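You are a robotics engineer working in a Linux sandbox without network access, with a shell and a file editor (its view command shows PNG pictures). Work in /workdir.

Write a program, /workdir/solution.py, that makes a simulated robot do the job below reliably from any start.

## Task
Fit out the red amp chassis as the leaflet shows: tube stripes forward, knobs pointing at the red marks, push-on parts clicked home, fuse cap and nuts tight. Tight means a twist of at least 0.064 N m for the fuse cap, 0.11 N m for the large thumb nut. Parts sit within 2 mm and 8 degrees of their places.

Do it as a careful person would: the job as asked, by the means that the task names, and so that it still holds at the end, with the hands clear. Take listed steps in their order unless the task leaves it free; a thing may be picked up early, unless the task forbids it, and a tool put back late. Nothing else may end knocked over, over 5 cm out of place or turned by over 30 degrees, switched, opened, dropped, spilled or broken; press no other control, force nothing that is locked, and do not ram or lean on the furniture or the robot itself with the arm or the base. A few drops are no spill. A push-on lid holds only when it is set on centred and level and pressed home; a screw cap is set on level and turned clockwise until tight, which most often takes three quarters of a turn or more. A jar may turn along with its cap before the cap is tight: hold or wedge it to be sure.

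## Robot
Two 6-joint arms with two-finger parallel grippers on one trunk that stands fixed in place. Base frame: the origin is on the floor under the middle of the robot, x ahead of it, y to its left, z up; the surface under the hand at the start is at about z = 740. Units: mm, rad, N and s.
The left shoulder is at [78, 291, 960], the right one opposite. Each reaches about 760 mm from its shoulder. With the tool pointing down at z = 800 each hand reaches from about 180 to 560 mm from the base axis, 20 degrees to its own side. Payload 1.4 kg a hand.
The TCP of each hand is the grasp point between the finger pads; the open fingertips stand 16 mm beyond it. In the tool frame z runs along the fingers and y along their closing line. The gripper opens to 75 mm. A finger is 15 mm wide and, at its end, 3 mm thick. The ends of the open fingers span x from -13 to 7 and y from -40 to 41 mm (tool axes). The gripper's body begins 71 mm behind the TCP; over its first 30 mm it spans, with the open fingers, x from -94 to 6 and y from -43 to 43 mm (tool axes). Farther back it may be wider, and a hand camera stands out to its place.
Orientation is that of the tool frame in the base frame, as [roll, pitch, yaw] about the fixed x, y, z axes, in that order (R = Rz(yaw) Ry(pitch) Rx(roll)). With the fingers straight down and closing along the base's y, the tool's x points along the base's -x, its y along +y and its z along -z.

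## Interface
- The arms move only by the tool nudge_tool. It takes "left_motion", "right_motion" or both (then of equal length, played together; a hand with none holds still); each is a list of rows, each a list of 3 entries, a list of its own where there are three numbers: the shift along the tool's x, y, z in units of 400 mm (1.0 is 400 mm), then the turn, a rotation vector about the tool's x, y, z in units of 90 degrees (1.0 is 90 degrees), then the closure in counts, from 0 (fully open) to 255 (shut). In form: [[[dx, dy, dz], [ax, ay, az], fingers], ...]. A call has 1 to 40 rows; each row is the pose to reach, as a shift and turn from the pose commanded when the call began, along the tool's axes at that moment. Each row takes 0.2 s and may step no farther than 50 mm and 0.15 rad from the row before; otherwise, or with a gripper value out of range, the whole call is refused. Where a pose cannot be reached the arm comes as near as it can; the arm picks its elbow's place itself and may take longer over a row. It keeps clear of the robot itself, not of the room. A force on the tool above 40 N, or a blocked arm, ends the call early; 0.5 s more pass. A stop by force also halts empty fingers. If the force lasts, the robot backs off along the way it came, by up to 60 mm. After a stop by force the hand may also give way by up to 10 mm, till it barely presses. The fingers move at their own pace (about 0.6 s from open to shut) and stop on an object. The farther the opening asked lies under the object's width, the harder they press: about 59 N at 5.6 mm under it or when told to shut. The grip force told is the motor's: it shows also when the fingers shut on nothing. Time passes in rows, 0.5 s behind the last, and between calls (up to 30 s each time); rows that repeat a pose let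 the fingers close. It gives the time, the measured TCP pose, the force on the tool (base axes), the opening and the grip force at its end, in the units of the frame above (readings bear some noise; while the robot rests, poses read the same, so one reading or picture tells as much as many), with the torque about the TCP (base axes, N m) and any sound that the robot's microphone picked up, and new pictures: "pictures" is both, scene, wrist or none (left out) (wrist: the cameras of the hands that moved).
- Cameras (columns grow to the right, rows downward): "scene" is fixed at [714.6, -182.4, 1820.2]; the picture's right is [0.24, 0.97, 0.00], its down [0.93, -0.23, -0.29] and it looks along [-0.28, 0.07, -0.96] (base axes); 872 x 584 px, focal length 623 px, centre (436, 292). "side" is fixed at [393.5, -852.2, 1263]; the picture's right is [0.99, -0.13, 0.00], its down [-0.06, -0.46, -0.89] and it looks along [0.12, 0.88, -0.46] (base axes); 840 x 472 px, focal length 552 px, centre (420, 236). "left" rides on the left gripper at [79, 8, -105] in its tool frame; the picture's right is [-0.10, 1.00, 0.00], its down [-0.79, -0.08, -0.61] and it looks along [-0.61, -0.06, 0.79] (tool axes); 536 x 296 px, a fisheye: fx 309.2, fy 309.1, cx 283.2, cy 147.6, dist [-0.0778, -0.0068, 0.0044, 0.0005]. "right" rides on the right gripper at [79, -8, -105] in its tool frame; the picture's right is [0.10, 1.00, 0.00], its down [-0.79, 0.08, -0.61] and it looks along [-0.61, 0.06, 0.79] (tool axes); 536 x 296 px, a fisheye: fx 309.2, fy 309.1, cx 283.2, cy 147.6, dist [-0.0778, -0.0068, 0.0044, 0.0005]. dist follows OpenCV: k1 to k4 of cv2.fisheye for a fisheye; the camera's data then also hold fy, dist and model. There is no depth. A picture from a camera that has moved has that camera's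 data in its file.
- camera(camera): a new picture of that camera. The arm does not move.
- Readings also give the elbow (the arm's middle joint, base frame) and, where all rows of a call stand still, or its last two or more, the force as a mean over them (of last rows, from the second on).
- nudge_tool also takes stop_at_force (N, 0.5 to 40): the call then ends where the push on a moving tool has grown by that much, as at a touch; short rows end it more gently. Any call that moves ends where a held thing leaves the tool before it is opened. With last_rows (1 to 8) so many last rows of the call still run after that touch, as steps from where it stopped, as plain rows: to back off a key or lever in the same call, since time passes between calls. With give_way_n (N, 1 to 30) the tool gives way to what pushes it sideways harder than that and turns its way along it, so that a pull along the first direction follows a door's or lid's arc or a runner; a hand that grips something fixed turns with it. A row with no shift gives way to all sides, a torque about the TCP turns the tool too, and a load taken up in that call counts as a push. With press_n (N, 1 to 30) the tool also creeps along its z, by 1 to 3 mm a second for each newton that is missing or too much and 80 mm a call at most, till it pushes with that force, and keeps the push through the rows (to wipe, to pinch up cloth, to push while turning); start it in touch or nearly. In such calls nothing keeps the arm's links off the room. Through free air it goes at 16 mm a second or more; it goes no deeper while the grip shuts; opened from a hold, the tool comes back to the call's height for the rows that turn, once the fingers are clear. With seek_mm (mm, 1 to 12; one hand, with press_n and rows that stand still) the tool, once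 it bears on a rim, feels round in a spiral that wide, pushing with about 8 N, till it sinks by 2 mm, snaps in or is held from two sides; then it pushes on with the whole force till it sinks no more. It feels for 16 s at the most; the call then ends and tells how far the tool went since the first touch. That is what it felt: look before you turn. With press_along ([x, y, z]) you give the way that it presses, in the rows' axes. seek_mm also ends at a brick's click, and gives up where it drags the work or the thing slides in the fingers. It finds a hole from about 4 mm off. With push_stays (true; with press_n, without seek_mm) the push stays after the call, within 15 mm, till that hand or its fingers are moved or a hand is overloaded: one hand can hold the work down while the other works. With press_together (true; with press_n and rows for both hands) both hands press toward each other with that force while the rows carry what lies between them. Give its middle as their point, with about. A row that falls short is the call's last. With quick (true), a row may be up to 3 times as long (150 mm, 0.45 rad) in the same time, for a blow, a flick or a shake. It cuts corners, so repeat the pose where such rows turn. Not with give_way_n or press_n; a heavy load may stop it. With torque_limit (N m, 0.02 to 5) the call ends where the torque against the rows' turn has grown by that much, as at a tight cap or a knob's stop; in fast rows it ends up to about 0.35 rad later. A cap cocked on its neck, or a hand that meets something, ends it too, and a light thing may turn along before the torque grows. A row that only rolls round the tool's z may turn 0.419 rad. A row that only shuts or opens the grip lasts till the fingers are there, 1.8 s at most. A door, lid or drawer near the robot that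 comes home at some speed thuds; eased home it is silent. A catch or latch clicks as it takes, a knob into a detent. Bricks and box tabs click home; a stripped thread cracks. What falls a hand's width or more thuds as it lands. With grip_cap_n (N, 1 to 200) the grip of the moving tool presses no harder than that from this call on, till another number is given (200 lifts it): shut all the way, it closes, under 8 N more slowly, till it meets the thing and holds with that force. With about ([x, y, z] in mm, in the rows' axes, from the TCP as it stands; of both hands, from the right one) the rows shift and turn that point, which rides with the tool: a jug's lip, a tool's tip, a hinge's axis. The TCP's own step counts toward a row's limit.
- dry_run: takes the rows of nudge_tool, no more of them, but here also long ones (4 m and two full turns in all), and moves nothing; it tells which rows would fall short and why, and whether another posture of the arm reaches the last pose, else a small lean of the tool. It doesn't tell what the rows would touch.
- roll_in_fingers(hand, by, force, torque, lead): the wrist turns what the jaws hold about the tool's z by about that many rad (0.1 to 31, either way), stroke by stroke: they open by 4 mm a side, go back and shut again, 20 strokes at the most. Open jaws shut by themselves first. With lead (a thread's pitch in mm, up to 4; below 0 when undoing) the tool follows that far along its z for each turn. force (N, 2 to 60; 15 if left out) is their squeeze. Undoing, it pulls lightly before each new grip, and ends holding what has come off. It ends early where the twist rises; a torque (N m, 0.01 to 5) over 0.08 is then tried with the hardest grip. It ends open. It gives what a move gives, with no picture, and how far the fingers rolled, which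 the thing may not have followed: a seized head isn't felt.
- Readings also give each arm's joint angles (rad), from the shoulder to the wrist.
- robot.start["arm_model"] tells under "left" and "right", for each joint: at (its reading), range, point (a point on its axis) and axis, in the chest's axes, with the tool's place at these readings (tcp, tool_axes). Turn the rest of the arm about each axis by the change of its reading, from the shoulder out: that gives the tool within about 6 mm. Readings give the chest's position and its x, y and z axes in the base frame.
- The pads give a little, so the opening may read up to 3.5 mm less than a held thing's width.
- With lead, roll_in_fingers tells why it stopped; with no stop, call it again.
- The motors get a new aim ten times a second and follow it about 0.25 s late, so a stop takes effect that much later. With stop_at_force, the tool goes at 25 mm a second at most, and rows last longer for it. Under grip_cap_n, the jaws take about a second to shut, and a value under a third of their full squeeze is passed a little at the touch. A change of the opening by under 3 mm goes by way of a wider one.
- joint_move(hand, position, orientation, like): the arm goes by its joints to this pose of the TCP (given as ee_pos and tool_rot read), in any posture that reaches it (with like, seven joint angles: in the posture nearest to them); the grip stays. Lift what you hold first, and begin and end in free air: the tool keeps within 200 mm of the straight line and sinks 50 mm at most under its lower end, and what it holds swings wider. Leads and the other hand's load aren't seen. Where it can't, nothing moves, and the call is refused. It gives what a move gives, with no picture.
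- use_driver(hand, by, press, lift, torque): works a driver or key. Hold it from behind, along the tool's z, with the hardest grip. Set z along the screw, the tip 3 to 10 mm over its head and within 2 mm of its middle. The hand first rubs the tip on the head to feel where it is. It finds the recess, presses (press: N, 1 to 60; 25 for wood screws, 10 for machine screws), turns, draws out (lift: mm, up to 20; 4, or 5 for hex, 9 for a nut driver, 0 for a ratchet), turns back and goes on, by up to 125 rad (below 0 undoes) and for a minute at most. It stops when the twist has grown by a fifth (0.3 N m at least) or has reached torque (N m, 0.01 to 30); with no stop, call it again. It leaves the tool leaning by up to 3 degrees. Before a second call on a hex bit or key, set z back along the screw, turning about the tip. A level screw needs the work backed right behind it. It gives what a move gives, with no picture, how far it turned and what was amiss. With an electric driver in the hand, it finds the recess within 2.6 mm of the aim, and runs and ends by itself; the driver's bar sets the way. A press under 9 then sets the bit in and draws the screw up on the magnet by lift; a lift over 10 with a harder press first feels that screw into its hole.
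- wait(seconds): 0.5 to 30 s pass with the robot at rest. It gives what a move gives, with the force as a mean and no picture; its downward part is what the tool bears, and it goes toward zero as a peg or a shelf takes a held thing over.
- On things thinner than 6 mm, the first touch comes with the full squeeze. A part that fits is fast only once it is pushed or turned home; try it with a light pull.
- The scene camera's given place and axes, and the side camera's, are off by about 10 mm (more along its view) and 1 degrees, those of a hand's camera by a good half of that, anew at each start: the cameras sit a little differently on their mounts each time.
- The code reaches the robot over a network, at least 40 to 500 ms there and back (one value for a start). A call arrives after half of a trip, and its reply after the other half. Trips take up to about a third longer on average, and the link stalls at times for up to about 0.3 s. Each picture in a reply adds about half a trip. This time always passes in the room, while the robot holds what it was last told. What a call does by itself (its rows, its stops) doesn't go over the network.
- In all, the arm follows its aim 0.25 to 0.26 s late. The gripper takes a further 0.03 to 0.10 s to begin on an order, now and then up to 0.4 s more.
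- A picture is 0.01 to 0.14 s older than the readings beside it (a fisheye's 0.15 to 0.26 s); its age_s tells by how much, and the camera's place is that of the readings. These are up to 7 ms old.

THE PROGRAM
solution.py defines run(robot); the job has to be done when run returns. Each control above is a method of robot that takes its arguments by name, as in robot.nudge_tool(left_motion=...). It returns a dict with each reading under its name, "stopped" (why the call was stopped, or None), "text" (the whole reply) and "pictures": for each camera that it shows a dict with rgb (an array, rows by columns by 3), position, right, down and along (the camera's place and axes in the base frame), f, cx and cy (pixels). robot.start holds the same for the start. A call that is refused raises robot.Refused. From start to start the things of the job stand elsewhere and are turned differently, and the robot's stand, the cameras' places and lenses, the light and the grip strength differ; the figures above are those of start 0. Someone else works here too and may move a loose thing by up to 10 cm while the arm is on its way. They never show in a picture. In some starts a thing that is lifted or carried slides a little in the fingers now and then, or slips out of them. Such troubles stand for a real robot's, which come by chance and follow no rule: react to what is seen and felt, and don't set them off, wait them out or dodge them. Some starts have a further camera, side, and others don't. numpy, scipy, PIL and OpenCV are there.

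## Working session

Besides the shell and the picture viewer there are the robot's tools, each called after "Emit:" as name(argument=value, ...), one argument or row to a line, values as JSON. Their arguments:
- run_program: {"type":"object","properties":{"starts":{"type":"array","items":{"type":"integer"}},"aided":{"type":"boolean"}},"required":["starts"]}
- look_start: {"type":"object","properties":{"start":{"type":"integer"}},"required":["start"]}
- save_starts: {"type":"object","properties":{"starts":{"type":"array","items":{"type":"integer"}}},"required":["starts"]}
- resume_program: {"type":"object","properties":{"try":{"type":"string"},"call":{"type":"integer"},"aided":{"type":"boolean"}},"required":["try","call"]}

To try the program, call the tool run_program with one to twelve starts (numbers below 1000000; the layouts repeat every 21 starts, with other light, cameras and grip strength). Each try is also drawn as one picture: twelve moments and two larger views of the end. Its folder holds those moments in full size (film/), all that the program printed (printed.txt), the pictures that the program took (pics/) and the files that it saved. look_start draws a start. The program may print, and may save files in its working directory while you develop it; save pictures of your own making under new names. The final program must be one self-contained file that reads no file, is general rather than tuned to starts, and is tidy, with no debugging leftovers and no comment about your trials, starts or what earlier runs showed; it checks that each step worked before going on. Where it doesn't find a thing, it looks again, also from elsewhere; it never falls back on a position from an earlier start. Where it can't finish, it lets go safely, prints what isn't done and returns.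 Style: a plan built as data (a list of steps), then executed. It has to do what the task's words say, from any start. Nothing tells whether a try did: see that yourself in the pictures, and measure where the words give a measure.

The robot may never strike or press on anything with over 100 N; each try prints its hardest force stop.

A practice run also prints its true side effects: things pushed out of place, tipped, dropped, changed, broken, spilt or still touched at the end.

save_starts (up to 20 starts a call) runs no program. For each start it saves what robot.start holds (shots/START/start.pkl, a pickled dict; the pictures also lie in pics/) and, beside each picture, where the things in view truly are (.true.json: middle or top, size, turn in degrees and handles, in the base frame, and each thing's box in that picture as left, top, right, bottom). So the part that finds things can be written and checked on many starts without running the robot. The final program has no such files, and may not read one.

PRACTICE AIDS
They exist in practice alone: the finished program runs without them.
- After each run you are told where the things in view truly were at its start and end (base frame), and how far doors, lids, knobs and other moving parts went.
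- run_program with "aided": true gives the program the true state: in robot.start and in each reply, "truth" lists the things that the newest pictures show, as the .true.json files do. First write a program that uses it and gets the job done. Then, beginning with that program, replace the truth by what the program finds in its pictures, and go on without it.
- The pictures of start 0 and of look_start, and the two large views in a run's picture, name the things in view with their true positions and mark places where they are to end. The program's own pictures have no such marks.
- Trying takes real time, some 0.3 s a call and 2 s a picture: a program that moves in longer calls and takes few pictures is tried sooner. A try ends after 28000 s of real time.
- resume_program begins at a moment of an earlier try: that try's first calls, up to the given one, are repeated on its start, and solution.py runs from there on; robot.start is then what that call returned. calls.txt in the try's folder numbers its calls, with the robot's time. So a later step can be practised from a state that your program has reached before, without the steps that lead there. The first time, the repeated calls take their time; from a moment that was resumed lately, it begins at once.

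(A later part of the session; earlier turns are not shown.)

```bash
cd /workdir && ls && wc -l src/*
```

```text
dev
pics
runs
shots
solution.py
src
start0
tools
v
   191 src/p1_geometry.py
   233 src/p2_pictures.py
   284 src/p3_shapes.py
   213 src/p4_world.py
   250 src/p5_arm.py
   299 src/p6_planning.py
   319 src/p7_finding.py
   285 src/p8_looking.py
   358 src/p9_fitting.py
  2432 total
```

```bash
cd /workdir && cat src/p9_fitting.py
```

```text
# ---------------------------------------------------------------- handling and fitting

PATIENCE = 1500          # seconds for one step
STROKE_SQUEEZE = 40
PROBES = 1.05 * np.sqrt(np.arange(26))[:, None] * turn(Z, np.arange(26) * 137.5 * DEG)[:, :2, X]


class Fitter(Lookout):
    """Takes the parts and fits them."""

    def __init__(self, robot, plan):
        super().__init__(robot, [step.kind for step in plan])
        self.plan = plan

    def undone(self):
        return [step for step in self.plan if all(part.fitted is not step for part in self.world.parts)]

    def behind(self, step):
        """Whether the part of an earlier step has come loose."""
        return any(other in self.undone() for other in self.plan[:self.plan.index(step)])

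    def seat(self, step):
        return self.world.chassis.pose @ shift(*step.place)

    def goal(self, step, part):
        """The part's seat or, while its marks are unknown, a stand on which they should face the robot."""
        if part.known:
            return Goal(self.seat(step), step.hover, bool(step.twist))
        arm = min(self.arms, key=lambda arm: length(arm.root()[:3, 3] - part.middle))
        spot = self.planner.free_spot([arm], part)
        return Goal(spot @ turn(Z, np.arctan2(*(spot - arm.root())[1::-1, 3])))

    def fit(self, step):
        """Do one step of the plan, through as many grips and tries as it takes, unless an earlier one comes undone."""
        part = next((part for part in self.world.parts if part.shape is step.kind and self.over_seat(step, part.pose)), None)
        pictures, holder, tries, begun = [], None, 0, self.clock
        for _ in range(25):
            if self.clock > begun + PATIENCE:
                break
            try:
                if not holder:
                    if self.behind(step):
                        return
                    if not (part in self.world.parts and self.over_seat(step, part.pose)):
                        part = self.find(step.kind, part, pictures)
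                    pictures, move = [], self.planner.plan_pick(part, self.goal(step, part))
                    holder, tries = move.arm, 2 * (move.target is None)
                    self.pick(part, move, step)
                move = self.planner.plan_carry(holder, self.goal(step, part), tries < 2 and not self.behind(step))
                if move.final and part.known:
                    tries += 1
                    self.hover(holder, move.target, step.hover)
                    target = self.insert(holder, step, move.target)
                    part.fitted = step
                    step.fasten(self, holder, step, target)
                    return self.check(holder, step, part)
                self.hover(holder, move.target, 20)
                pictures, holder = [self.set_down(holder, move.target)], None
            except Trouble as trouble:
                print(f"{step.name}: {trouble}")
                if part:
                    part.fitted = None
                holder = self.recover(holder, step)
        raise Lost(f"the {step.name} does not go on")

    @property
    def clock(self):
        return max(arm.reading["time_s"] for arm in self.arms)

    def over_seat(self, step, pose):
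        """Whether a part at this pose would rest on its seat."""
        off = (pose - self.seat(step))[:3, 3]
        return length(off[:2]) < 6 and -8 < off[Z] < step.rims[0][0] + 2

    def recover(self, arm, step):
        """Get clear after some trouble. Gives the arm if it still holds its part."""
        if not (arm and arm.part):
            return None
        part, pose = arm.part, arm.pose() @ arm.held
        if self.holds(arm):
            height = (pose - self.seat(step))[Z, 3]
            self.rise(arm, step.hover - height if height > -15 else 20)
            return arm
        part.pose, arm.part = pose, None
        if not self.over_seat(step, pose):
            self.world.parts.remove(part)
        self.let_go(arm, part)
        return None

    # -- taking and putting down

    @staticmethod
    def holds(arm):
        return arm.opening > min(.55 * arm.width, arm.width - 4.5)

    def pick(self, part, move, step):
        arm, kind, seated = move.arm, part.shape, self.over_seat(step, part.pose)
        self.go(arm, self.planner.standoff(arm, part.pose @ move.grasp, move.width + move.room), move.width + move.room + 1)
        arm.gauge()
        picture, others = self.look(arm), [other for other in self.world.parts if other is not part]
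        cov = resting_spread(part, 1.5, 1.2, .7)
        pose, score = best_near([Scan(picture, self.world, others, part.middle)], kind, part.pose, cov)
        if score < .15 * kind.least and not part.missed:
            part.missed.append(np.eye(4))
            raise Trouble("it is no longer where it was")
        part.pose = pose
        refine(part, [picture], self.world, cov)
        hand, arm.width = part.pose @ move.grasp, move.width
        arm.slide(hand)
        arm.settle(hand, .8)
        arm.shut(kind.squeeze)
        if self.holds(arm) and arm.opening < move.width + 3:
            arm.part, arm.held, arm.taken = part, squared(kind, inverse(arm.pose()) @ part.pose), part.pose
            arm.width = min(move.width, arm.opening + 2)
            part.doubt(2 if upright(part.pose) else 6)
            part.latched = seated
            self.rise(arm, step.hover if seated else 30)
            part.latched = False
            if (arm.pose_at(arm.aim) - arm.pose())[Z, 3] < 12:
                return
            arm.relax()
            arm.part = None
        part.missed.append(hand)
        self.let_go(arm, part)
        raise Trouble("it did not come up in the fingers")

    def hover(self, arm, target, height):
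        """Bring the held part over a target, and look where the hand has got to."""
        self.go(arm, shift(z=height) @ target @ inverse(arm.held))
        if not self.holds(arm):
            raise Trouble("it has slipped out of the fingers")
        arm.gauge()
        self.look(arm)

    def set_down(self, arm, target):
        """Stand or lay the held part on the bench. Gives a picture of it there."""
        part, hand = arm.part, target @ inverse(arm.held)
        arm.slide(shift(z=7) @ hand)
        arm.settle(shift(z=6) @ hand, 1)
        arm.slide(shift(z=-4) @ hand, speed=3)
        self.release(arm)
        part.pose, part.missed = put_down(part.shape, shift(*(part.pose - target)[:2, 3]) @ target), []
        part.doubt(2 if upright(target) else 10)
        return self.look(arm)

    def release(self, arm):
        arm.relax()
        part, arm.part.pose, arm.part = arm.part, arm.pose() @ arm.held, None
        self.let_go(arm, part)

    def let_go(self, arm, part):
        opening = self.planner.widest(arm, part, max(arm.width, arm.opening))
        arm.open_to(opening)
        arm.slide(self.planner.standoff(arm, arm.pose(), opening))

    # -- fitting

    def height(self, arm, step):
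        """How far the held part's underside still is over its seat."""
        hull = step.kind.hull
        return carry(arm.pose() @ arm.held, hull[hull[:, Z] == 0])[:, Z].max() - step.place[Z]

    def insert(self, arm, step, target):
        """Lower the held part into its place, finding the way in at each rim. Gives the target as it was felt."""
        grasp, arm.clicked = inverse(arm.held), False
        arm.slide(shift(z=step.rims[0][0] + 4) @ target @ grasp)
        for _ in range(2):
            arm.settle(shift(z=step.rims[0][0] + 4) @ target @ grasp)
            self.look(arm)
            if length((arm.pose() @ arm.held - target)[:2, 3]) < .8:
                break
        for rim, inside in step.rims:
            target = self.probe(arm, step, target, rim, inside)
        return target

    def probe(self, arm, step, target, rim, inside):
        """Dip the held part at places ever farther from its target, till it sinks past a rim."""
        grasp, rests = inverse(arm.held), []
        arm.slide(shift(z=rim + 4) @ target @ grasp, speed=6)
        for before, place in zip(np.vstack([PROBES[:1], PROBES]), PROBES):
            level = np.median(rests) if rests else rim
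            arm.send(arm.solve(np.array([shift(*xy, level + up) @ target @ grasp for xy, up in (
                (before, 3), (before, 3), (place, 3), (place, 3), (place, .5), (place, -3), (place, -7), (place, -7))])))
            rests.append(self.height(arm, step))
            if self.behind(step):
                raise Trouble("a part that was fitted has come loose")
            if arm.clicked or rests[-1] < inside or (len(rests) > 2 and rests[-1] < level - 3):
                return shift(*place) @ target
        if step.kind.hole and rim > step.kind.middle[Z]:
            arm.part.odds = arm.part.odds - (3, 0)
        raise Trouble("it does not find its way in")

    def push_home(self, arm, step, target, forces=(4, 8, 14, 20, 25)):
        """Press ever harder till something clicks."""
        for force in forces:
            if not (arm.clicked or self.behind(step)):
                arm.press([arm.aim] * 2, target[:3, 3], force)
        arm.send(arm.aim)
        return arm.clicked and not self.behind(step)

    def click(self, arm, step, target):
        arm.slide(shift(z=-2) @ target @ inverse(arm.held), speed=3)
        if not self.push_home(arm, step, target):
            arm.part.doubt(25)
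            raise Trouble("it does not click home")
        self.release(arm)

    def click_from_above(self, arm, step, target):
        """For a part that the fingers may not take all the way: if need be, let go and press on its top."""
        part = arm.part
        self.push_home(arm, step, target, (4, 8))
        self.release(arm)
        tips = hand_balls(0, 0)[:, :3]
        hand = framed(arm.pose()[:3, :3], (0, 0, 0))
        lowest = carry(hand, tips[tips[:, Z] > 15])
        tip = np.average(lowest, 0, np.exp(-lowest[:, Z]))
        hand = shift(*target[:3, 3] - tip + (0, 0, step.kind.height)) @ hand
        if not arm.clicked:
            arm.shut(20)
            arm.slide(shift(z=20) @ hand, shift(z=8) @ hand)
            arm.settle(shift(z=7) @ hand)
            arm.slide(shift(z=-3) @ hand, speed=2)
            part.latched = self.push_home(arm, step, target)
            arm.slide(shift(z=30) @ hand)
        if not arm.clicked:
            raise Trouble("it does not click home")

    def leave(self, arm, step, target):
        """For a part that only rests in its place."""
        arm.slide(shift(z=max(step.rims[0][0] - 15, -3)) @ target @ inverse(arm.held), speed=3)
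        self.release(arm)

    def screw(self, arm, step, target):
        """Start the part on its thread and turn it clockwise, stroke by stroke, till it stands up to the twist."""
        part, grasp, height = arm.part, inverse(arm.held), self.height(arm, step)
        first, last = self.planner.stroke(arm, target)

        def sweep(end, up=0):
            middle = (first + last) / 2
            start = middle + heading(turn(Z, -middle) @ inverse(target) @ arm.pose_at(arm.aim) @ inverse(grasp))
            angles = np.linspace(start, end, int(abs(end - start) / .125) + 2)
            return arm.solve(shift(z=height + up) @ target @ turn(Z, angles) @ grasp)

        for aside in np.diff(PROBES[::3], axis=0):
            arm.press(sweep(last), target[:3, 3], 3)
            arm.send(sweep(last))
            height = self.height(arm, step)
            arm.slide(shift(z=10) @ arm.pose_at(arm.aim), speed=3)
            if self.height(arm, step) < height + 4:
                break
            target = shift(*aside) @ target
            arm.send(sweep(first, 10))
            arm.slide(shift(z=-12) @ arm.pose_at(arm.aim), speed=3)
        else:
            raise Trouble("the thread does not take")
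        arm.send(sweep(last))
        arm.part, part.pose, stops = None, shift(z=height) @ target, 0
        for _ in range(int(step.turns * 2 * np.pi / (first - last))):
            try:
                arm.open_to(arm.width + 9)
                arm.send(sweep(first))
                arm.shut(STROKE_SQUEEZE)
                height = max(height - .65 * (first - last) / (2 * np.pi), 0)
                arm.send(sweep(last), torque_limit=1.6 * step.twist)
                stops = 0
            except Tight:
                stops += 1
            except Trouble as trouble:
                print(f"{step.name}: {trouble}")
            if stops == 3:
                break
        arm.relax()
        self.let_go(arm, part)
        if stops < 3:
            part.fitted = None
            raise Lost(f"the {step.name} does not get tight")

    def check(self, arm, step, part):
        """Look whether the part sits in its place and faces the right way."""
        kind, seat, world = step.kind, self.seat(step), self.world
        if kind.keyed:
            part.pose, part.odds, pictures = seat, np.zeros(len(part.odds)), [self.look(arm)]
            part.odds[np.r_[-4:5] % len(part.odds)] = 1.5
            cov = recast(spread((.4, .2, .4), (1, 1, 2.5)) + spread((2.5, 0, 0) if kind is GUARD else (0, 0, 8 * (kind is KNOB)), 0),
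                         shift(*kind.middle))
            for count in (2, 3, 4):
                pictures.append(self.look_closely(arm, part, pictures))
                others = [other for other in world.parts if other is not part]
                scans = [Scan(picture, world, others, part.middle) for picture in pictures]
                part.pose, score = best_near(scans, kind, part.pose, cov)
                refine(part, pictures[-1 - (count == 2):], world, cov)
                off = inverse(seat) @ part.pose
                turned = abs(wrapped(heading(off) * 2) / 2 if kind is GUARD else heading(off))
                seated = carry(off, kind.hull[kind.hull[:, Z] == 0])[:, Z].max() < 4.5
                if part.within(5) > .8 and turned < 5 * DEG and seated:
                    break
            if not (part.known and turned < 7 * DEG and seated):
                raise Trouble("it does not sit as the leaflet shows")
        part.pose = seat

    def finish(self):
        """Put down whatever is held and take the hands away."""
        for arm in self.arms:
            if arm.part and self.holds(arm):
                target = self.planner.plan_carry(arm, Goal(self.planner.free_spot([arm], arm.part)), False).target
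                self.go(arm, shift(z=20) @ target @ inverse(arm.held))
                self.set_down(arm, target)
        self.park()


# ---------------------------------------------------------------- the plan

@dataclass(eq=False)
class Step:
    name: str
    kind: Kind
    place: tuple          # of the part's origin on the chassis
    hover: float          # from how far over that place it is lowered
    rims: list            # the heights at which it has to find its way in, each with the one under which it is in
    fasten: object
    twist: float = 0      # in N m, at which it is tight
    turns: float = 0      # within which it must be tight


PLAN = [
    Step("first preamp tube", PREAMP, (TUBE_ROW, NOVALS[1], 810.3), 23, [(9, 4.5)], Fitter.click),
    Step("second preamp tube", PREAMP, (TUBE_ROW, NOVALS[0], 810.3), 23, [(9, 4.5)], Fitter.click),
    Step("first shield", SHIELD, (TUBE_ROW, NOVALS[1], DECK), 74, [(55, 51), (11.7, 6.5)], Fitter.click),
    Step("second shield", SHIELD, (TUBE_ROW, NOVALS[0], DECK), 74, [(55, 51), (11.7, 6.5)], Fitter.click),
    Step("rectifier", RECTIFIER, (TUBE_ROW, OCTALS[2], 806.5), 29, [(15.5, 11.5)], Fitter.click),
    Step("first power tube", POWER, (TUBE_ROW, OCTALS[0], 806.5), 29, [(15.5, 11.5)], Fitter.click),
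    Step("second power tube", POWER, (TUBE_ROW, OCTALS[1], 806.5), 29, [(15.5, 11.5)], Fitter.click),
    Step("first knob", KNOB, (PANEL_ROW, SHAFTS[2], 807), 26, [(13, 8)], Fitter.click),
    Step("second knob", KNOB, (PANEL_ROW, SHAFTS[1], 807), 26, [(13, 8)], Fitter.click),
    Step("third knob", KNOB, (PANEL_ROW, SHAFTS[0], 807), 26, [(13, 8)], Fitter.click),
    Step("fuse", FUSE, (PANEL_ROW, FUSE_HOLDER, 805), 32, [(19, 13)], Fitter.leave),
    Step("pilot jewel", JEWEL, (PANEL_ROW, LAMP, 807.5), 20, [(7, 4.3)], Fitter.click_from_above),
    Step("fuse cap", CAP, (PANEL_ROW, FUSE_HOLDER, 818), 31, [(6, 7)], Fitter.screw, .064, 8),
    Step("guard", GUARD, (TUBE_ROW, np.mean(POSTS), 914.5), 25, [(9.5, 5.5)], Fitter.leave),
    Step("first thumb nut", NUT, (TUBE_ROW, POSTS[0], 925.5), 21, [(7.5, 8.5)], Fitter.screw, .11, 16),
    Step("second thumb nut", NUT, (TUBE_ROW, POSTS[1], 925.5), 21, [(7.5, 8.5)], Fitter.screw, .11, 16),
]


def run(robot):
    fitter = Fitter(robot, PLAN)
    try:
        fitter.begin()
        for _ in range(2 * len(PLAN)):
            for step in fitter.undone()[:1]:
                fitter.fit(step)
    except (Lost, Trouble, robot.Refused) as reason:
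        print(f"Stopped: {reason}.")
    try:
        fitter.finish()
    except (Trouble, robot.Refused) as reason:
        print(f"Could not clear the hands: {reason}.")
    print("Not done:", ", ".join(step.name for step in fitter.undone()) or "nothing")
```

```bash
cd /workdir && cat src/p5_arm.py && cat dev/xb.py dev/x12.py dev/s1.py
```

```text
# ---------------------------------------------------------------- the arms

SHAKE = np.array([1, 1, -1.3, 1.5, 2, 3]) * DEG
SHAKE_DECAY = np.array([.6, -.5, .4, -.3, .23, -.16, .1, -.06, 0])
FRICTION = np.array([.18, .33, .24, .2, .2, .2]) * DEG
JOINT_PLAY = np.array([.15, .06, .08, .15, .2, .3]) * DEG
ARM_ERRORS = np.r_[np.array([1.5, .8, .8, 2.5, 2.5, 3]) * DEG, 30, 30, 2.5]
STAND_LEAN = turn(Y, -.84 * DEG)
OPEN = 75


def finger_edges(opening):
    samples = []
    for side in (1, -1):
        corners = np.array([(6, 23.2, -49.4), (6, 7.3, -11), (6, 2.55, 16), (6, 0, 16), (-6.9, 0, 16), (-38, 0, -28)])
        corners = (corners + (0, opening / 2 + .33, 0)) * (1, side, 1)
        for first, inward, step in ((0, (0, -side, 0), 4), (1, (0, -side, 0), 3.4), (2, (0, 0, -1), .9),
                                    (3, (0, side, 0), 4), (4, (1, 0, 0), 4)):
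            samples.append(straight(corners[first], corners[first + 1], inward, "finger", "behind", step))
    return np.vstack(samples)


class Arm:
    """One arm. Its joint angles are the true ones: the readings plus offsets that the pictures show."""

    def __init__(self, robot, hand, world):
        self.robot, self.hand, self.world, self.side = robot, hand, world, SIDE[hand]
        self.reading = robot.start
        self.command = self.read_pose()
        self.closure = round(255 * (1 - min(self.opening, OPEN) / OPEN))
        self.errors, self.errors_cov = np.zeros(15), np.diag(np.r_[ARM_ERRORS, np.zeros(6)] ** 2)
        self.finger_mount, self.mount_cov, self.mount_found = CAMERA[hand], spread(.4, 5), False
        self.sightings = []
        self.local = np.eye(4)
        self.bias, self.drag = np.zeros((2, 6))
        self.aim = self.joints()
        self.part = self.held = self.width = self.taken = None
        self.clicked = False

    # -- where it is

    def read_pose(self):
        axes = Rotation.from_euler("xyz", self.reading[self.hand + "_tool_rot"]).as_matrix()
        return framed(axes, self.reading[self.hand + "_ee_pos"] - SHOULDER[self.hand])

    @property
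    def opening(self):
        return self.reading[self.hand + "_opening"]

    @property
    def mount(self):
        return self.finger_mount @ twist(self.errors[9:])

    def root(self, errors=None):
        return self.world.base @ shift(*SHOULDER[self.hand] + (self.errors if errors is None else errors)[6:9]) @ STAND_LEAN

    def offsets(self, q):
        return self.errors[:6] + sag(q)

    def joints(self, read_pose=None):
        read = backward(self.read_pose() if read_pose is None else read_pose)
        return read + self.offsets(read)

    def pose_at(self, q):
        return self.local @ self.root() @ forward(q)

    def pose(self):
        return self.pose_at(self.joints())

    def solve(self, poses):
        return backward(inverse(self.local @ self.root()) @ poses)

    def leeway(self, q):
        return np.minimum(leeway(q), leeway(q - self.errors[:6]))

    # -- its camera

    def picture(self):
        """A new picture, with the camera where the joints put it and the fingers masked."""
        now = self.read_pose()
        for _ in range(3):
            picture = Picture(self.robot.camera(camera=self.hand)["pictures"][self.hand])
            before, now = now, shift(*-SHOULDER[self.hand]) @ picture.told @ inverse(CAMERA[self.hand])
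            if length((now - before)[:3, 3]) < 1.2:
                break
        picture.joints = backward(now) + sag(backward(now))
        pose = self.camera_at(picture.joints, self.errors)
        slopes = np.transpose([untwist(inverse(pose) @ self.camera_at(picture.joints, self.errors + step))
                               for step in np.eye(15) * 1e-5]) * 1e5
        picture.play = slopes[:, :6] * JOINT_PLAY ** 2 @ slopes[:, :6].T + spread(.06, .4)
        picture.assume(pose, picture.play + 2 * slopes @ self.errors_cov @ slopes.T)
        self.cover_fingers(picture)
        return picture

    def camera_at(self, q, errors):
        return self.root(errors) @ forward(q + errors[:6]) @ self.finger_mount @ twist(errors[9:])

    def cover_fingers(self, picture):
        half = self.opening / 2
        pieces = [[(x, y, -71) for x in (-94, 8) for y in np.linspace(-45, 45, 7)] + [(8, y, -101) for y in (-45, 0, 45)]]
        for side in (1, -1):
            for corners in (PAD[[0, 1, 2, 6]], PAD[2:]):
                rim = np.linspace(corners, np.roll(corners, -1, 0), 6).reshape(-1, 2)
                pieces.append([(x, side * (half + y), z) for x, z in rim for y in (0, finger_thickness(z))])
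        for piece in pieces:
            pixels = picture.project(carry(inverse(self.mount), piece))
            cv2.fillConvexPoly(picture.covered, cv2.convexHull(np.round(pixels).astype(np.int32)), 1)
        picture.covered = cv2.dilate(picture.covered, np.ones((7, 7), np.uint8))

    def find_mount(self):
        """Find how the camera sits on the hand from the outline of the open fingers."""
        picture = Picture(self.robot.camera(camera=self.hand)["pictures"][self.hand])
        fingers = Body(Fixture(finger_edges(self.opening), []), np.eye(4), spread(1e-3, 1e-2))
        picture.assume(CAMERA[self.hand], spread(.4, 6))
        steps = np.arange(-15, 15.1, 1.5)
        mounts = CAMERA[self.hand] @ shift(*grid(steps, steps, np.arange(-21, 22, 3)).T)
        picture.pose = mounts[picture.agreement(fingers.shape.samples, inverse(mounts)).argmax()]
        [(count, good)] = adjust(picture, [fingers])
        self.mount_found = good > .3 * count
        if self.mount_found:
            self.finger_mount, self.mount_cov = picture.pose, picture.cov + spread(.05, .3)
        return self.mount_found

    def learn(self, picture):
        """Refit the arm's errors with one more picture whose camera pose has been measured."""
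        pose, information = picture.evidence()
        weight = np.linalg.inv(np.linalg.cholesky(np.linalg.inv(information) + picture.play))
        self.sightings.append((picture.joints, pose, weight))
        joints, poses, weights = (np.array(column) for column in zip(*self.sightings))
        mount_weight = np.linalg.inv(np.linalg.cholesky(self.mount_cov))

        def misses(errors):
            seen = weights @ untwist(inverse(self.camera_at(joints, errors)) @ poses)[..., None]
            return np.r_[seen.ravel(), errors[:9] / ARM_ERRORS, mount_weight @ errors[9:]]

        fit = least_squares(misses, self.errors, loss="soft_l1", f_scale=2, x_scale="jac")
        self.aim = self.aim + (fit.x - self.errors)[:6]
        self.errors, self.errors_cov = fit.x, np.linalg.inv(fit.jac.T @ fit.jac)

    def anchor(self, picture):
        """Until the next long move, take the hand to be where this picture shows it."""
        self.local = picture.pose @ inverse(self.camera_at(picture.joints, self.errors))

    # -- moving it

    def balls(self):
        balls = hand_balls(self.opening, self.opening)
        return np.vstack([balls, part_balls(self.part.shape, self.held)]) if self.part else balls

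    def take(self, reply):
        before, self.reading = self.pose(), reply
        for sound in re.findall("snap|click|pop", "".join(re.findall("heard:.*", reply["text"]))):
            self.clicked = sound != "pop"
            if self.part and (self.clicked or self.part.latched):
                self.part.latched = self.clicked
            elif not self.clicked:
                self.world.loosen(np.vstack(carry(np.array([before, self.pose()]), self.balls()[:, :3])))
        if reply["stopped"]:
            self.command, self.aim = self.read_pose(), self.joints()
            self.bias, self.drag = np.zeros((2, 6))
            raise (Tight if "torque" in reply["stopped"] else Trouble)(reply["stopped"])

    def send(self, rows, push=0, lead=True, **options):
        """Go through rows of joint angles, 0.2 s each, leading them by the joints' friction; push is added to press with."""
        rows, drags, poses = np.reshape(rows, (-1, 6)), [], [self.command]
        for step in np.diff([self.aim, *rows], axis=0):
            self.drag = np.clip(self.drag + step / (.06 * DEG), -1, 1) * lead
            drags.append(self.drag * FRICTION)
        for pose in forward(rows + drags + push + self.bias - self.offsets(rows)):
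            step = untwist(inverse(poses[-1]) @ pose)
            count = int(max(length(step[:3]) / .145, length(step[3:]) / 48)) + 1
            poses += list(poses[-1] @ twist(np.linspace(0, step, count + 1)[1:-1])) + [pose]
        for first in range(1, len(poses), 40):
            batch = np.array(poses[first:first + 40])
            motion = [[(step[3:] / 400).tolist(), (step[:3] / (90 * DEG)).tolist(), self.closure]
                      for step in untwist(inverse(self.command) @ batch)]
            self.command, self.aim = batch[-1], rows[-1]
            self.take(self.robot.nudge_tool(**{self.hand + "_motion": motion}, pictures="none", **options))

    def shake(self, q):
        """Go to joint angles by ever smaller swings, which leave the joints in the middle of their friction and play."""
        self.send(q + SHAKE_DECAY[:, None] * SHAKE, lead=False)

    def synchronise(self):
        """Make the commanded pose a known one."""
        position, angles = self.reading[self.hand + "_ee_pos"], self.reading[self.hand + "_tool_rot"]
        self.command = self.read_pose()
        try:
            self.take(self.robot.joint_move(hand=self.hand, position=list(position), orientation=list(angles)))
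        except self.robot.Refused:
            self.shake(self.joints())
            self.command = self.read_pose()
        self.aim = self.joints(self.command)
        self.bias, self.drag = np.zeros((2, 6))

    def follow(self, path, speed=40):
        """Go along a dense path of joint angles, at up to speed mm a row; what is gripped but not carried is let go."""
        if self.closure == 255 and self.opening > 2 and not self.part:
            self.open_to(self.opening + 9)
        poses = forward(path)
        steps = untwist(inverse(poses[:-1]) @ poses[1:])
        way = np.r_[0, np.cumsum(np.maximum(length(steps[:, 3:]), 330 * length(steps[:, :3])) + 1e-6)]
        marks = np.linspace(0, way[-1], 200)
        pace = np.minimum(speed, 3 + np.sqrt(14 * np.minimum(marks, way[-1] - marks)))
        clock = np.r_[0, np.cumsum(np.diff(marks) / pace[1:])]
        stops = np.interp(np.linspace(0, clock[-1], int(clock[-1]) + 2)[1:], clock, marks)
        self.send(resampled(path, way, stops))
        if np.abs(self.aim - self.joints()).max() > 12 * DEG:
            self.synchronise()
            raise Trouble("the arm is not where it was sent")

    def line(self, start, end):
        """The joint angles along a straight line of the tool."""
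        step = untwist(inverse(start) @ end)
        count = int(max(length(step[3:]) / 5, length(step[:3]) / .03)) + 2
        return self.solve(start @ twist(np.linspace(0, step, count)))

    def slide(self, *poses, speed=12):
        """Move the tool in straight lines through poses."""
        poses = [self.pose_at(self.aim), *poses]
        self.follow(np.vstack([self.line(*pair) for pair in zip(poses, poses[1:])]), speed)

    def settle(self, pose=None, tolerance=.8):
        """Come to rest on a pose, or on the one last aimed at."""
        q = self.aim if pose is None else self.solve(pose)
        for gain in (.9, .6, .6):
            self.shake(q)
            miss = untwist(inverse(self.pose()) @ self.pose_at(q))
            if length(miss[3:]) < tolerance and length(miss[:3]) < .6 * DEG:
                return
            self.bias = self.bias + gain * np.clip(q - self.joints(), -1.5 * DEG, 1.5 * DEG)
        if length(miss[3:]) > 5:
            raise Trouble("the hand is held off its place")

    def press(self, rows, point, force):
        """Go through rows of joint angles while pressing down at a point."""
        root, rows = inverse(self.local @ self.root()), np.array(rows)
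        self.send(rows, joint_torques(rows, carry(root, [point])[0], root[:3, :3] @ (0, 0, -force)) / STIFFNESS)

    def relax(self):
        """Stop pushing on whatever the hand touches."""
        self.send(self.joints(), lead=False)

    def open_to(self, opening):
        self.closure = int(np.clip(255 * (1 - opening / OPEN), 0, 255))
        self.send(self.aim, grip_cap_n=200)

    def shut(self, squeeze):
        self.closure = 255
        self.send([self.aim] * 3, grip_cap_n=squeeze)
# ---- logging harness (practice only)
import os, pickle, time, sys, traceback, fcntl
np.set_printoptions(suppress=True, precision=1, linewidth=200)
NAMES={'small pre':PREAMP,'black power':POWER,'brown rect':RECTIFIER,'tube shield':SHIELD,'pointer':KNOB,'ceramic':FUSE,'green pilot':JEWEL,'fuse cap':CAP,'large thumb':NUT,'tube guard':GUARD}
def kind_of(name): return next((v for k,v in NAMES.items() if name.startswith(k)),None)
def startno(): return int(re.search(r'start(\d+)',os.getcwd()).group(1))
def tpose(t,c):
    k=kind_of(t['name']); return shift(*(np.array(t['centre'])-c))@turn(Z,(t['yaw']+90)*DEG)@turn(Y,t['tilt']*DEG*(t['tilt']>4))@shift(z=-k.height/2)
ROBOT=None; CAP_S=3600
class Overtime(BaseException): pass
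def stack():
    f=sys._getframe(2); names=[]
    while f:
        n=f.f_code.co_name
        if n in('run','_run'): break
        if n not in('wrapper','call','<lambda>','<listcomp>','<genexpr>','send','take','picture'): names.append(n)
        f=f.f_back
    return names[::-1]
def note(*a):
    R=ROBOT; R.trace.write('%4d %4.0fs '%(R.n,R.last['time_s'])+' '.join(('%.2f'%x if isinstance(x,(float,np.floating)) else str(x)) for x in a)+'\n'); R.trace.flush()
class Logged:
    """robot wrapper that keeps every picture with the readings and the truth"""
    def __init__(s,robot):
        global ROBOT; ROBOT=s
        s.r=robot; s.start=robot.start; s.Refused=robot.Refused; s.last=robot.start; s.truth=robot.start.get('truth') or []; s.n=0; s.entry=None; s.count=0
        g=[t for t in s.truth if t['name']=='tube guard']; s.c=np.r_[g[0]['centre'][:2],0]+(167,0,0) if g else np.zeros(3)
        s.trace=open('trace.txt','w'); s.file=open('log.pkl','wb'); s.calls=open('moves.txt','w')
    def __getattr__(s,name):
        def call(**k):
            if s.last['time_s']>CAP_S: raise Overtime()
            r=getattr(s.r,name)(**k); s.n+=1
            if name=='camera':
                s.flush(); s.truth=r.get('truth') or []; s.count+=1
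                s.entry=dict(i=s.count-1,cam=k['camera'],tag='/'.join(stack()),pic=dict(r['pictures'][k['camera']]),n=s.n,c=s.c,read={a:b for a,b in s.last.items() if a not in('pictures','text','truth','arm_model')},truth=s.truth)
            elif name!='dry_run':
                s.last=r; h='left' if 'left_motion' in k or k.get('hand')=='left' else 'right'; heard=re.findall(r'heard:[^\n]*',r['text'])
                s.calls.write('%d %.0f %s %s rows%d pos%s F%s T%s open%.1f grip%.0f %s %s\n'%(s.n,r['time_s'],h[0],'/'.join(stack()[-3:]),len(k.get(h+'_motion',[])),r[h+'_ee_pos'],r[h+'_ft_force'],r[h+'_wrist_torque'],r[h+'_opening'],r[h+'_finger_force'],heard or '',r['stopped'] or '')); s.calls.flush()
                if heard or r['stopped']: note('   !!','/'.join(stack()[-3:]),heard,r['stopped'] or '')
            return r
        return call
    def flush(s):
        if s.entry: pickle.dump(s.entry,s.file); s.file.flush(); s.entry=None
def told(pose,kind):
    m=carry(pose,[kind.middle])[0]; return '%s%s t%.0f y%.0f'%(kind.name,m,np.arccos(np.clip(pose[Z,Z],-1,1))/DEG,heading(pose,X if abs(pose[Z,Z])>.9 else Z)/DEG)
def versus(part):
    R=ROBOT; T=[t for t in R.truth if kind_of(t['name']) is part.shape]; s=told(part.pose,part.shape)+(' p%.2f/%.2f'%(part.within(22),part.within(5)) if len(part.odds)>1 else '')
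    if not T: return s
    t=min(T,key=lambda t:length(np.array(t['centre'])-R.c-part.middle))
    return s+' | true-est %s t%.0f y%.0f'%(np.array(t['centre'])-R.c-part.middle,t['tilt'],wrapped((t['yaw']+90)*DEG)/DEG)
def after(owner,name):
    def deco(f):
        old=getattr(owner,name) if owner else globals()[name]
        def wrapper(*a,**k):
            r=old(*a,**k)
            try: f(r,*a,**k)
            except Exception: note('LOGGER',traceback.format_exc())
            return r
        setattr(owner,name,wrapper) if owner else globals().__setitem__(name,wrapper)
    return deco
@after(Lookout,'look')
def _(p,s,arm):
    w=s.world; p.i=ROBOT.entry['i']; ROBOT.entry.update(M=p.pose,cov=p.cov,guess=p.guess,covered=np.packbits(p.covered),mount=arm.mount,held=arm.held,holding=arm.part and w.parts.index(arm.part),chassis=w.chassis.pose,easel=w.easel.pose,base=w.base,errors=arm.errors,
        parts=[(b.shape.name,b.pose,bool(b.fitted)) for b in w.parts]); d=untwist(inverse(p.guess)@p.pose); shifted=(arm.pose()-getattr(arm,'was',arm.pose()))[:3,3]
    note('  pic',p.i,arm.hand,'/'.join(ROBOT.entry['tag'].split('/')[-3:-1]),'moved %.1fdeg %.1fmm'%(length(d[:3])/DEG,length(d[3:])),'hand',shifted,'chassis',w.chassis.pose[:2,3],'%.1f'%(heading(w.chassis.pose)/DEG))
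_picture=Arm.picture
def picture(arm): arm.was=arm.pose(); return _picture(arm)
Arm.picture=picture
@after(Lookout,'overview')
def _(p,s,*a,**k): ROBOT.entry.update(M=p.pose,cov=p.cov,chassis=s.world.chassis.pose); note('  pic',ROBOT.entry['i'],'overview')
@after(Lookout,'sort_out')
def _(r,s,*a): note('sorted; missing',[k.name for k in s.missing()],'; '.join('%s %.0f'%(told(p.pose,p.shape),p.score) for p in s.world.parts if not p.fitted))
@after(Lookout,'inspect')
def _(r,s,part,*a): note('inspected',told(part.pose,part.shape),'->',r and versus(r)+' score %.0f'%r.score)
@after(None,'best_near')
def _(r,scans,kind,pose,cov): d=untwist(inverse(pose)@r[0]); note('    near',stack()[-2],kind.name,'score %.1f'%r[1],d[:3]/DEG,d[3:])
@after(None,'refine')
def _(r,part,*a): note('    refined',stack()[-2],versus(part))
def shown(m,arm): 
    return '%s cost %.1f final %s width %.0f'%(m.arm.hand,m.cost,m.final,m.width)+(' tool pitch %.0f'%(np.arccos(-(m.target@m.grasp)[Z,Z])/DEG)+' to '+str(m.target[:3,3])+' t%.0f'%(np.arccos(np.clip(m.target[Z,Z],-1,1))/DEG) if m.target is not None else ' FETCH')
@after(Planner,'plan_pick')
def _(m,s,part,goal): note('plan pick',shown(m,None),'grasp at',m.grasp[:3,3],'pick pitch %.0f'%(np.arccos(-(part.pose@m.grasp)[Z,Z])/DEG))
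@after(Planner,'plan_carry')
def _(m,s,*a): note('plan carry',shown(m,None))
@after(Fitter,'hover')
def _(r,s,arm,*a): note('   held',versus(arm.part),'open %.1f'%arm.opening)
@after(Arm,'shut')
def _(r,arm,f): stack()[-1]=='screw' or note('   shut %.0f N open %.1f'%(f,arm.opening))
@after(Arm,'settle')
def _(r,arm,pose,*a,**k): d=untwist(inverse(arm.pose())@pose); note('   settled',stack()[-1],'%.1fdeg'%(length(d[:3])/DEG),(pose-arm.pose())[:3,3])
@after(Fitter,'height')
def _(r,s,arm,step): note('   height',stack()[-1],float(r),'xy',(arm.pose()@arm.held-s.seat(step))[:2,3],'aim',(arm.pose_at(arm.aim)@arm.held-s.seat(step))[:3,3])
@after(Arm,'gauge')
def _(r,arm): note('   gauge',arm.hand,'friction',np.array2string(arm.friction/.9/DEG,precision=2),'bias',np.array2string(arm.bias/DEG,precision=2),'miss',(arm.pose_at(arm.aim)-arm.pose())[:3,3])
@after(Arm,'slide')
def _(r,arm,*a,**k): note('   slid',stack()[-1],(arm.pose_at(arm.aim)-arm.pose())[:3,3])
@after(Arm,'press')
def _(r,arm,rows,point,force):
    d=untwist(inverse(arm.pose())@arm.pose_at(arm.aim)); R=arm.reading
    note('   press',force,'origin',(arm.pose()@arm.held)[:3,3] if arm.part and len(rows)<3 else '','z %.1f'%arm.pose()[Z,3],'lag %.1f'%((arm.pose()[:3,:3]@d[:3])[Z]/DEG),'T %.3f'%R[arm.hand+'_wrist_torque'][Z],'open %.1f grip %.0f'%(arm.opening,R[arm.hand+'_finger_force']),'rows',len(rows))
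def locked(f):
    def wrapper(*a,**k):
        with open('/tmp/heavy%d.lock'%(startno()%2),'w') as lock:
            fcntl.flock(lock,fcntl.LOCK_EX); return f(*a,**k)
    return wrapper
Lookout.sort_out=locked(Lookout.sort_out)
_print=print
def print(*a): note('##',*a); _print(*a) if not str(a[0]).startswith('fitted') else None
def report(t0):
    import resource; ROBOT.flush(); _print('cpu %.0f s, %d pictures, %d calls, %.0f s, %d MB'%(time.process_time()-t0,ROBOT.count,ROBOT.n,ROBOT.last['time_s'],resource.getrusage(0).ru_maxrss/1000))
_run=run
def run(robot):
    t0=time.process_time()
    try: _run(Logged(robot))
    except Overtime: _print('OVERTIME')
    finally: report(t0)
# subsets of the plan, going on after failures
def run(robot):
    t0=time.process_time(); R=Logged(robot); F=Fitter(R,PLAN); F.plan=[PLAN[k] for k in SUBSETS.get(startno(),range(len(PLAN)))]; failed=[]
    try:
        F.begin()
        for _ in range(2*len(F.plan)):
          for step in F.undone()[:1]:
            note('==== step',PLAN.index(step),step.name)
            try: F.fit(step); note('fitted')
            except Exception as e:
                print('FAILED',step.name,repr(e)); note(traceback.format_exc()); F.plan.remove(step); failed.append(step)
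                try: F.finish()
                except Exception: note(traceback.format_exc())
        F.finish(); F.overview()
    except (Exception,Overtime) as e: print('ENDED',repr(e)); note(traceback.format_exc())
    finally: _print('not done',[PLAN.index(s) for s in failed+F.undone()]); report(t0)
SUBSETS={}
SUBSETS={147:[13,14],148:[13,15],151:[10,11,12],152:[10,11,12],155:[4,5,6],156:[0,1,2,3],157:[0,1,2,3],159:[0,1,2,3],160:[7,8,9],161:[4,5,9]}
```

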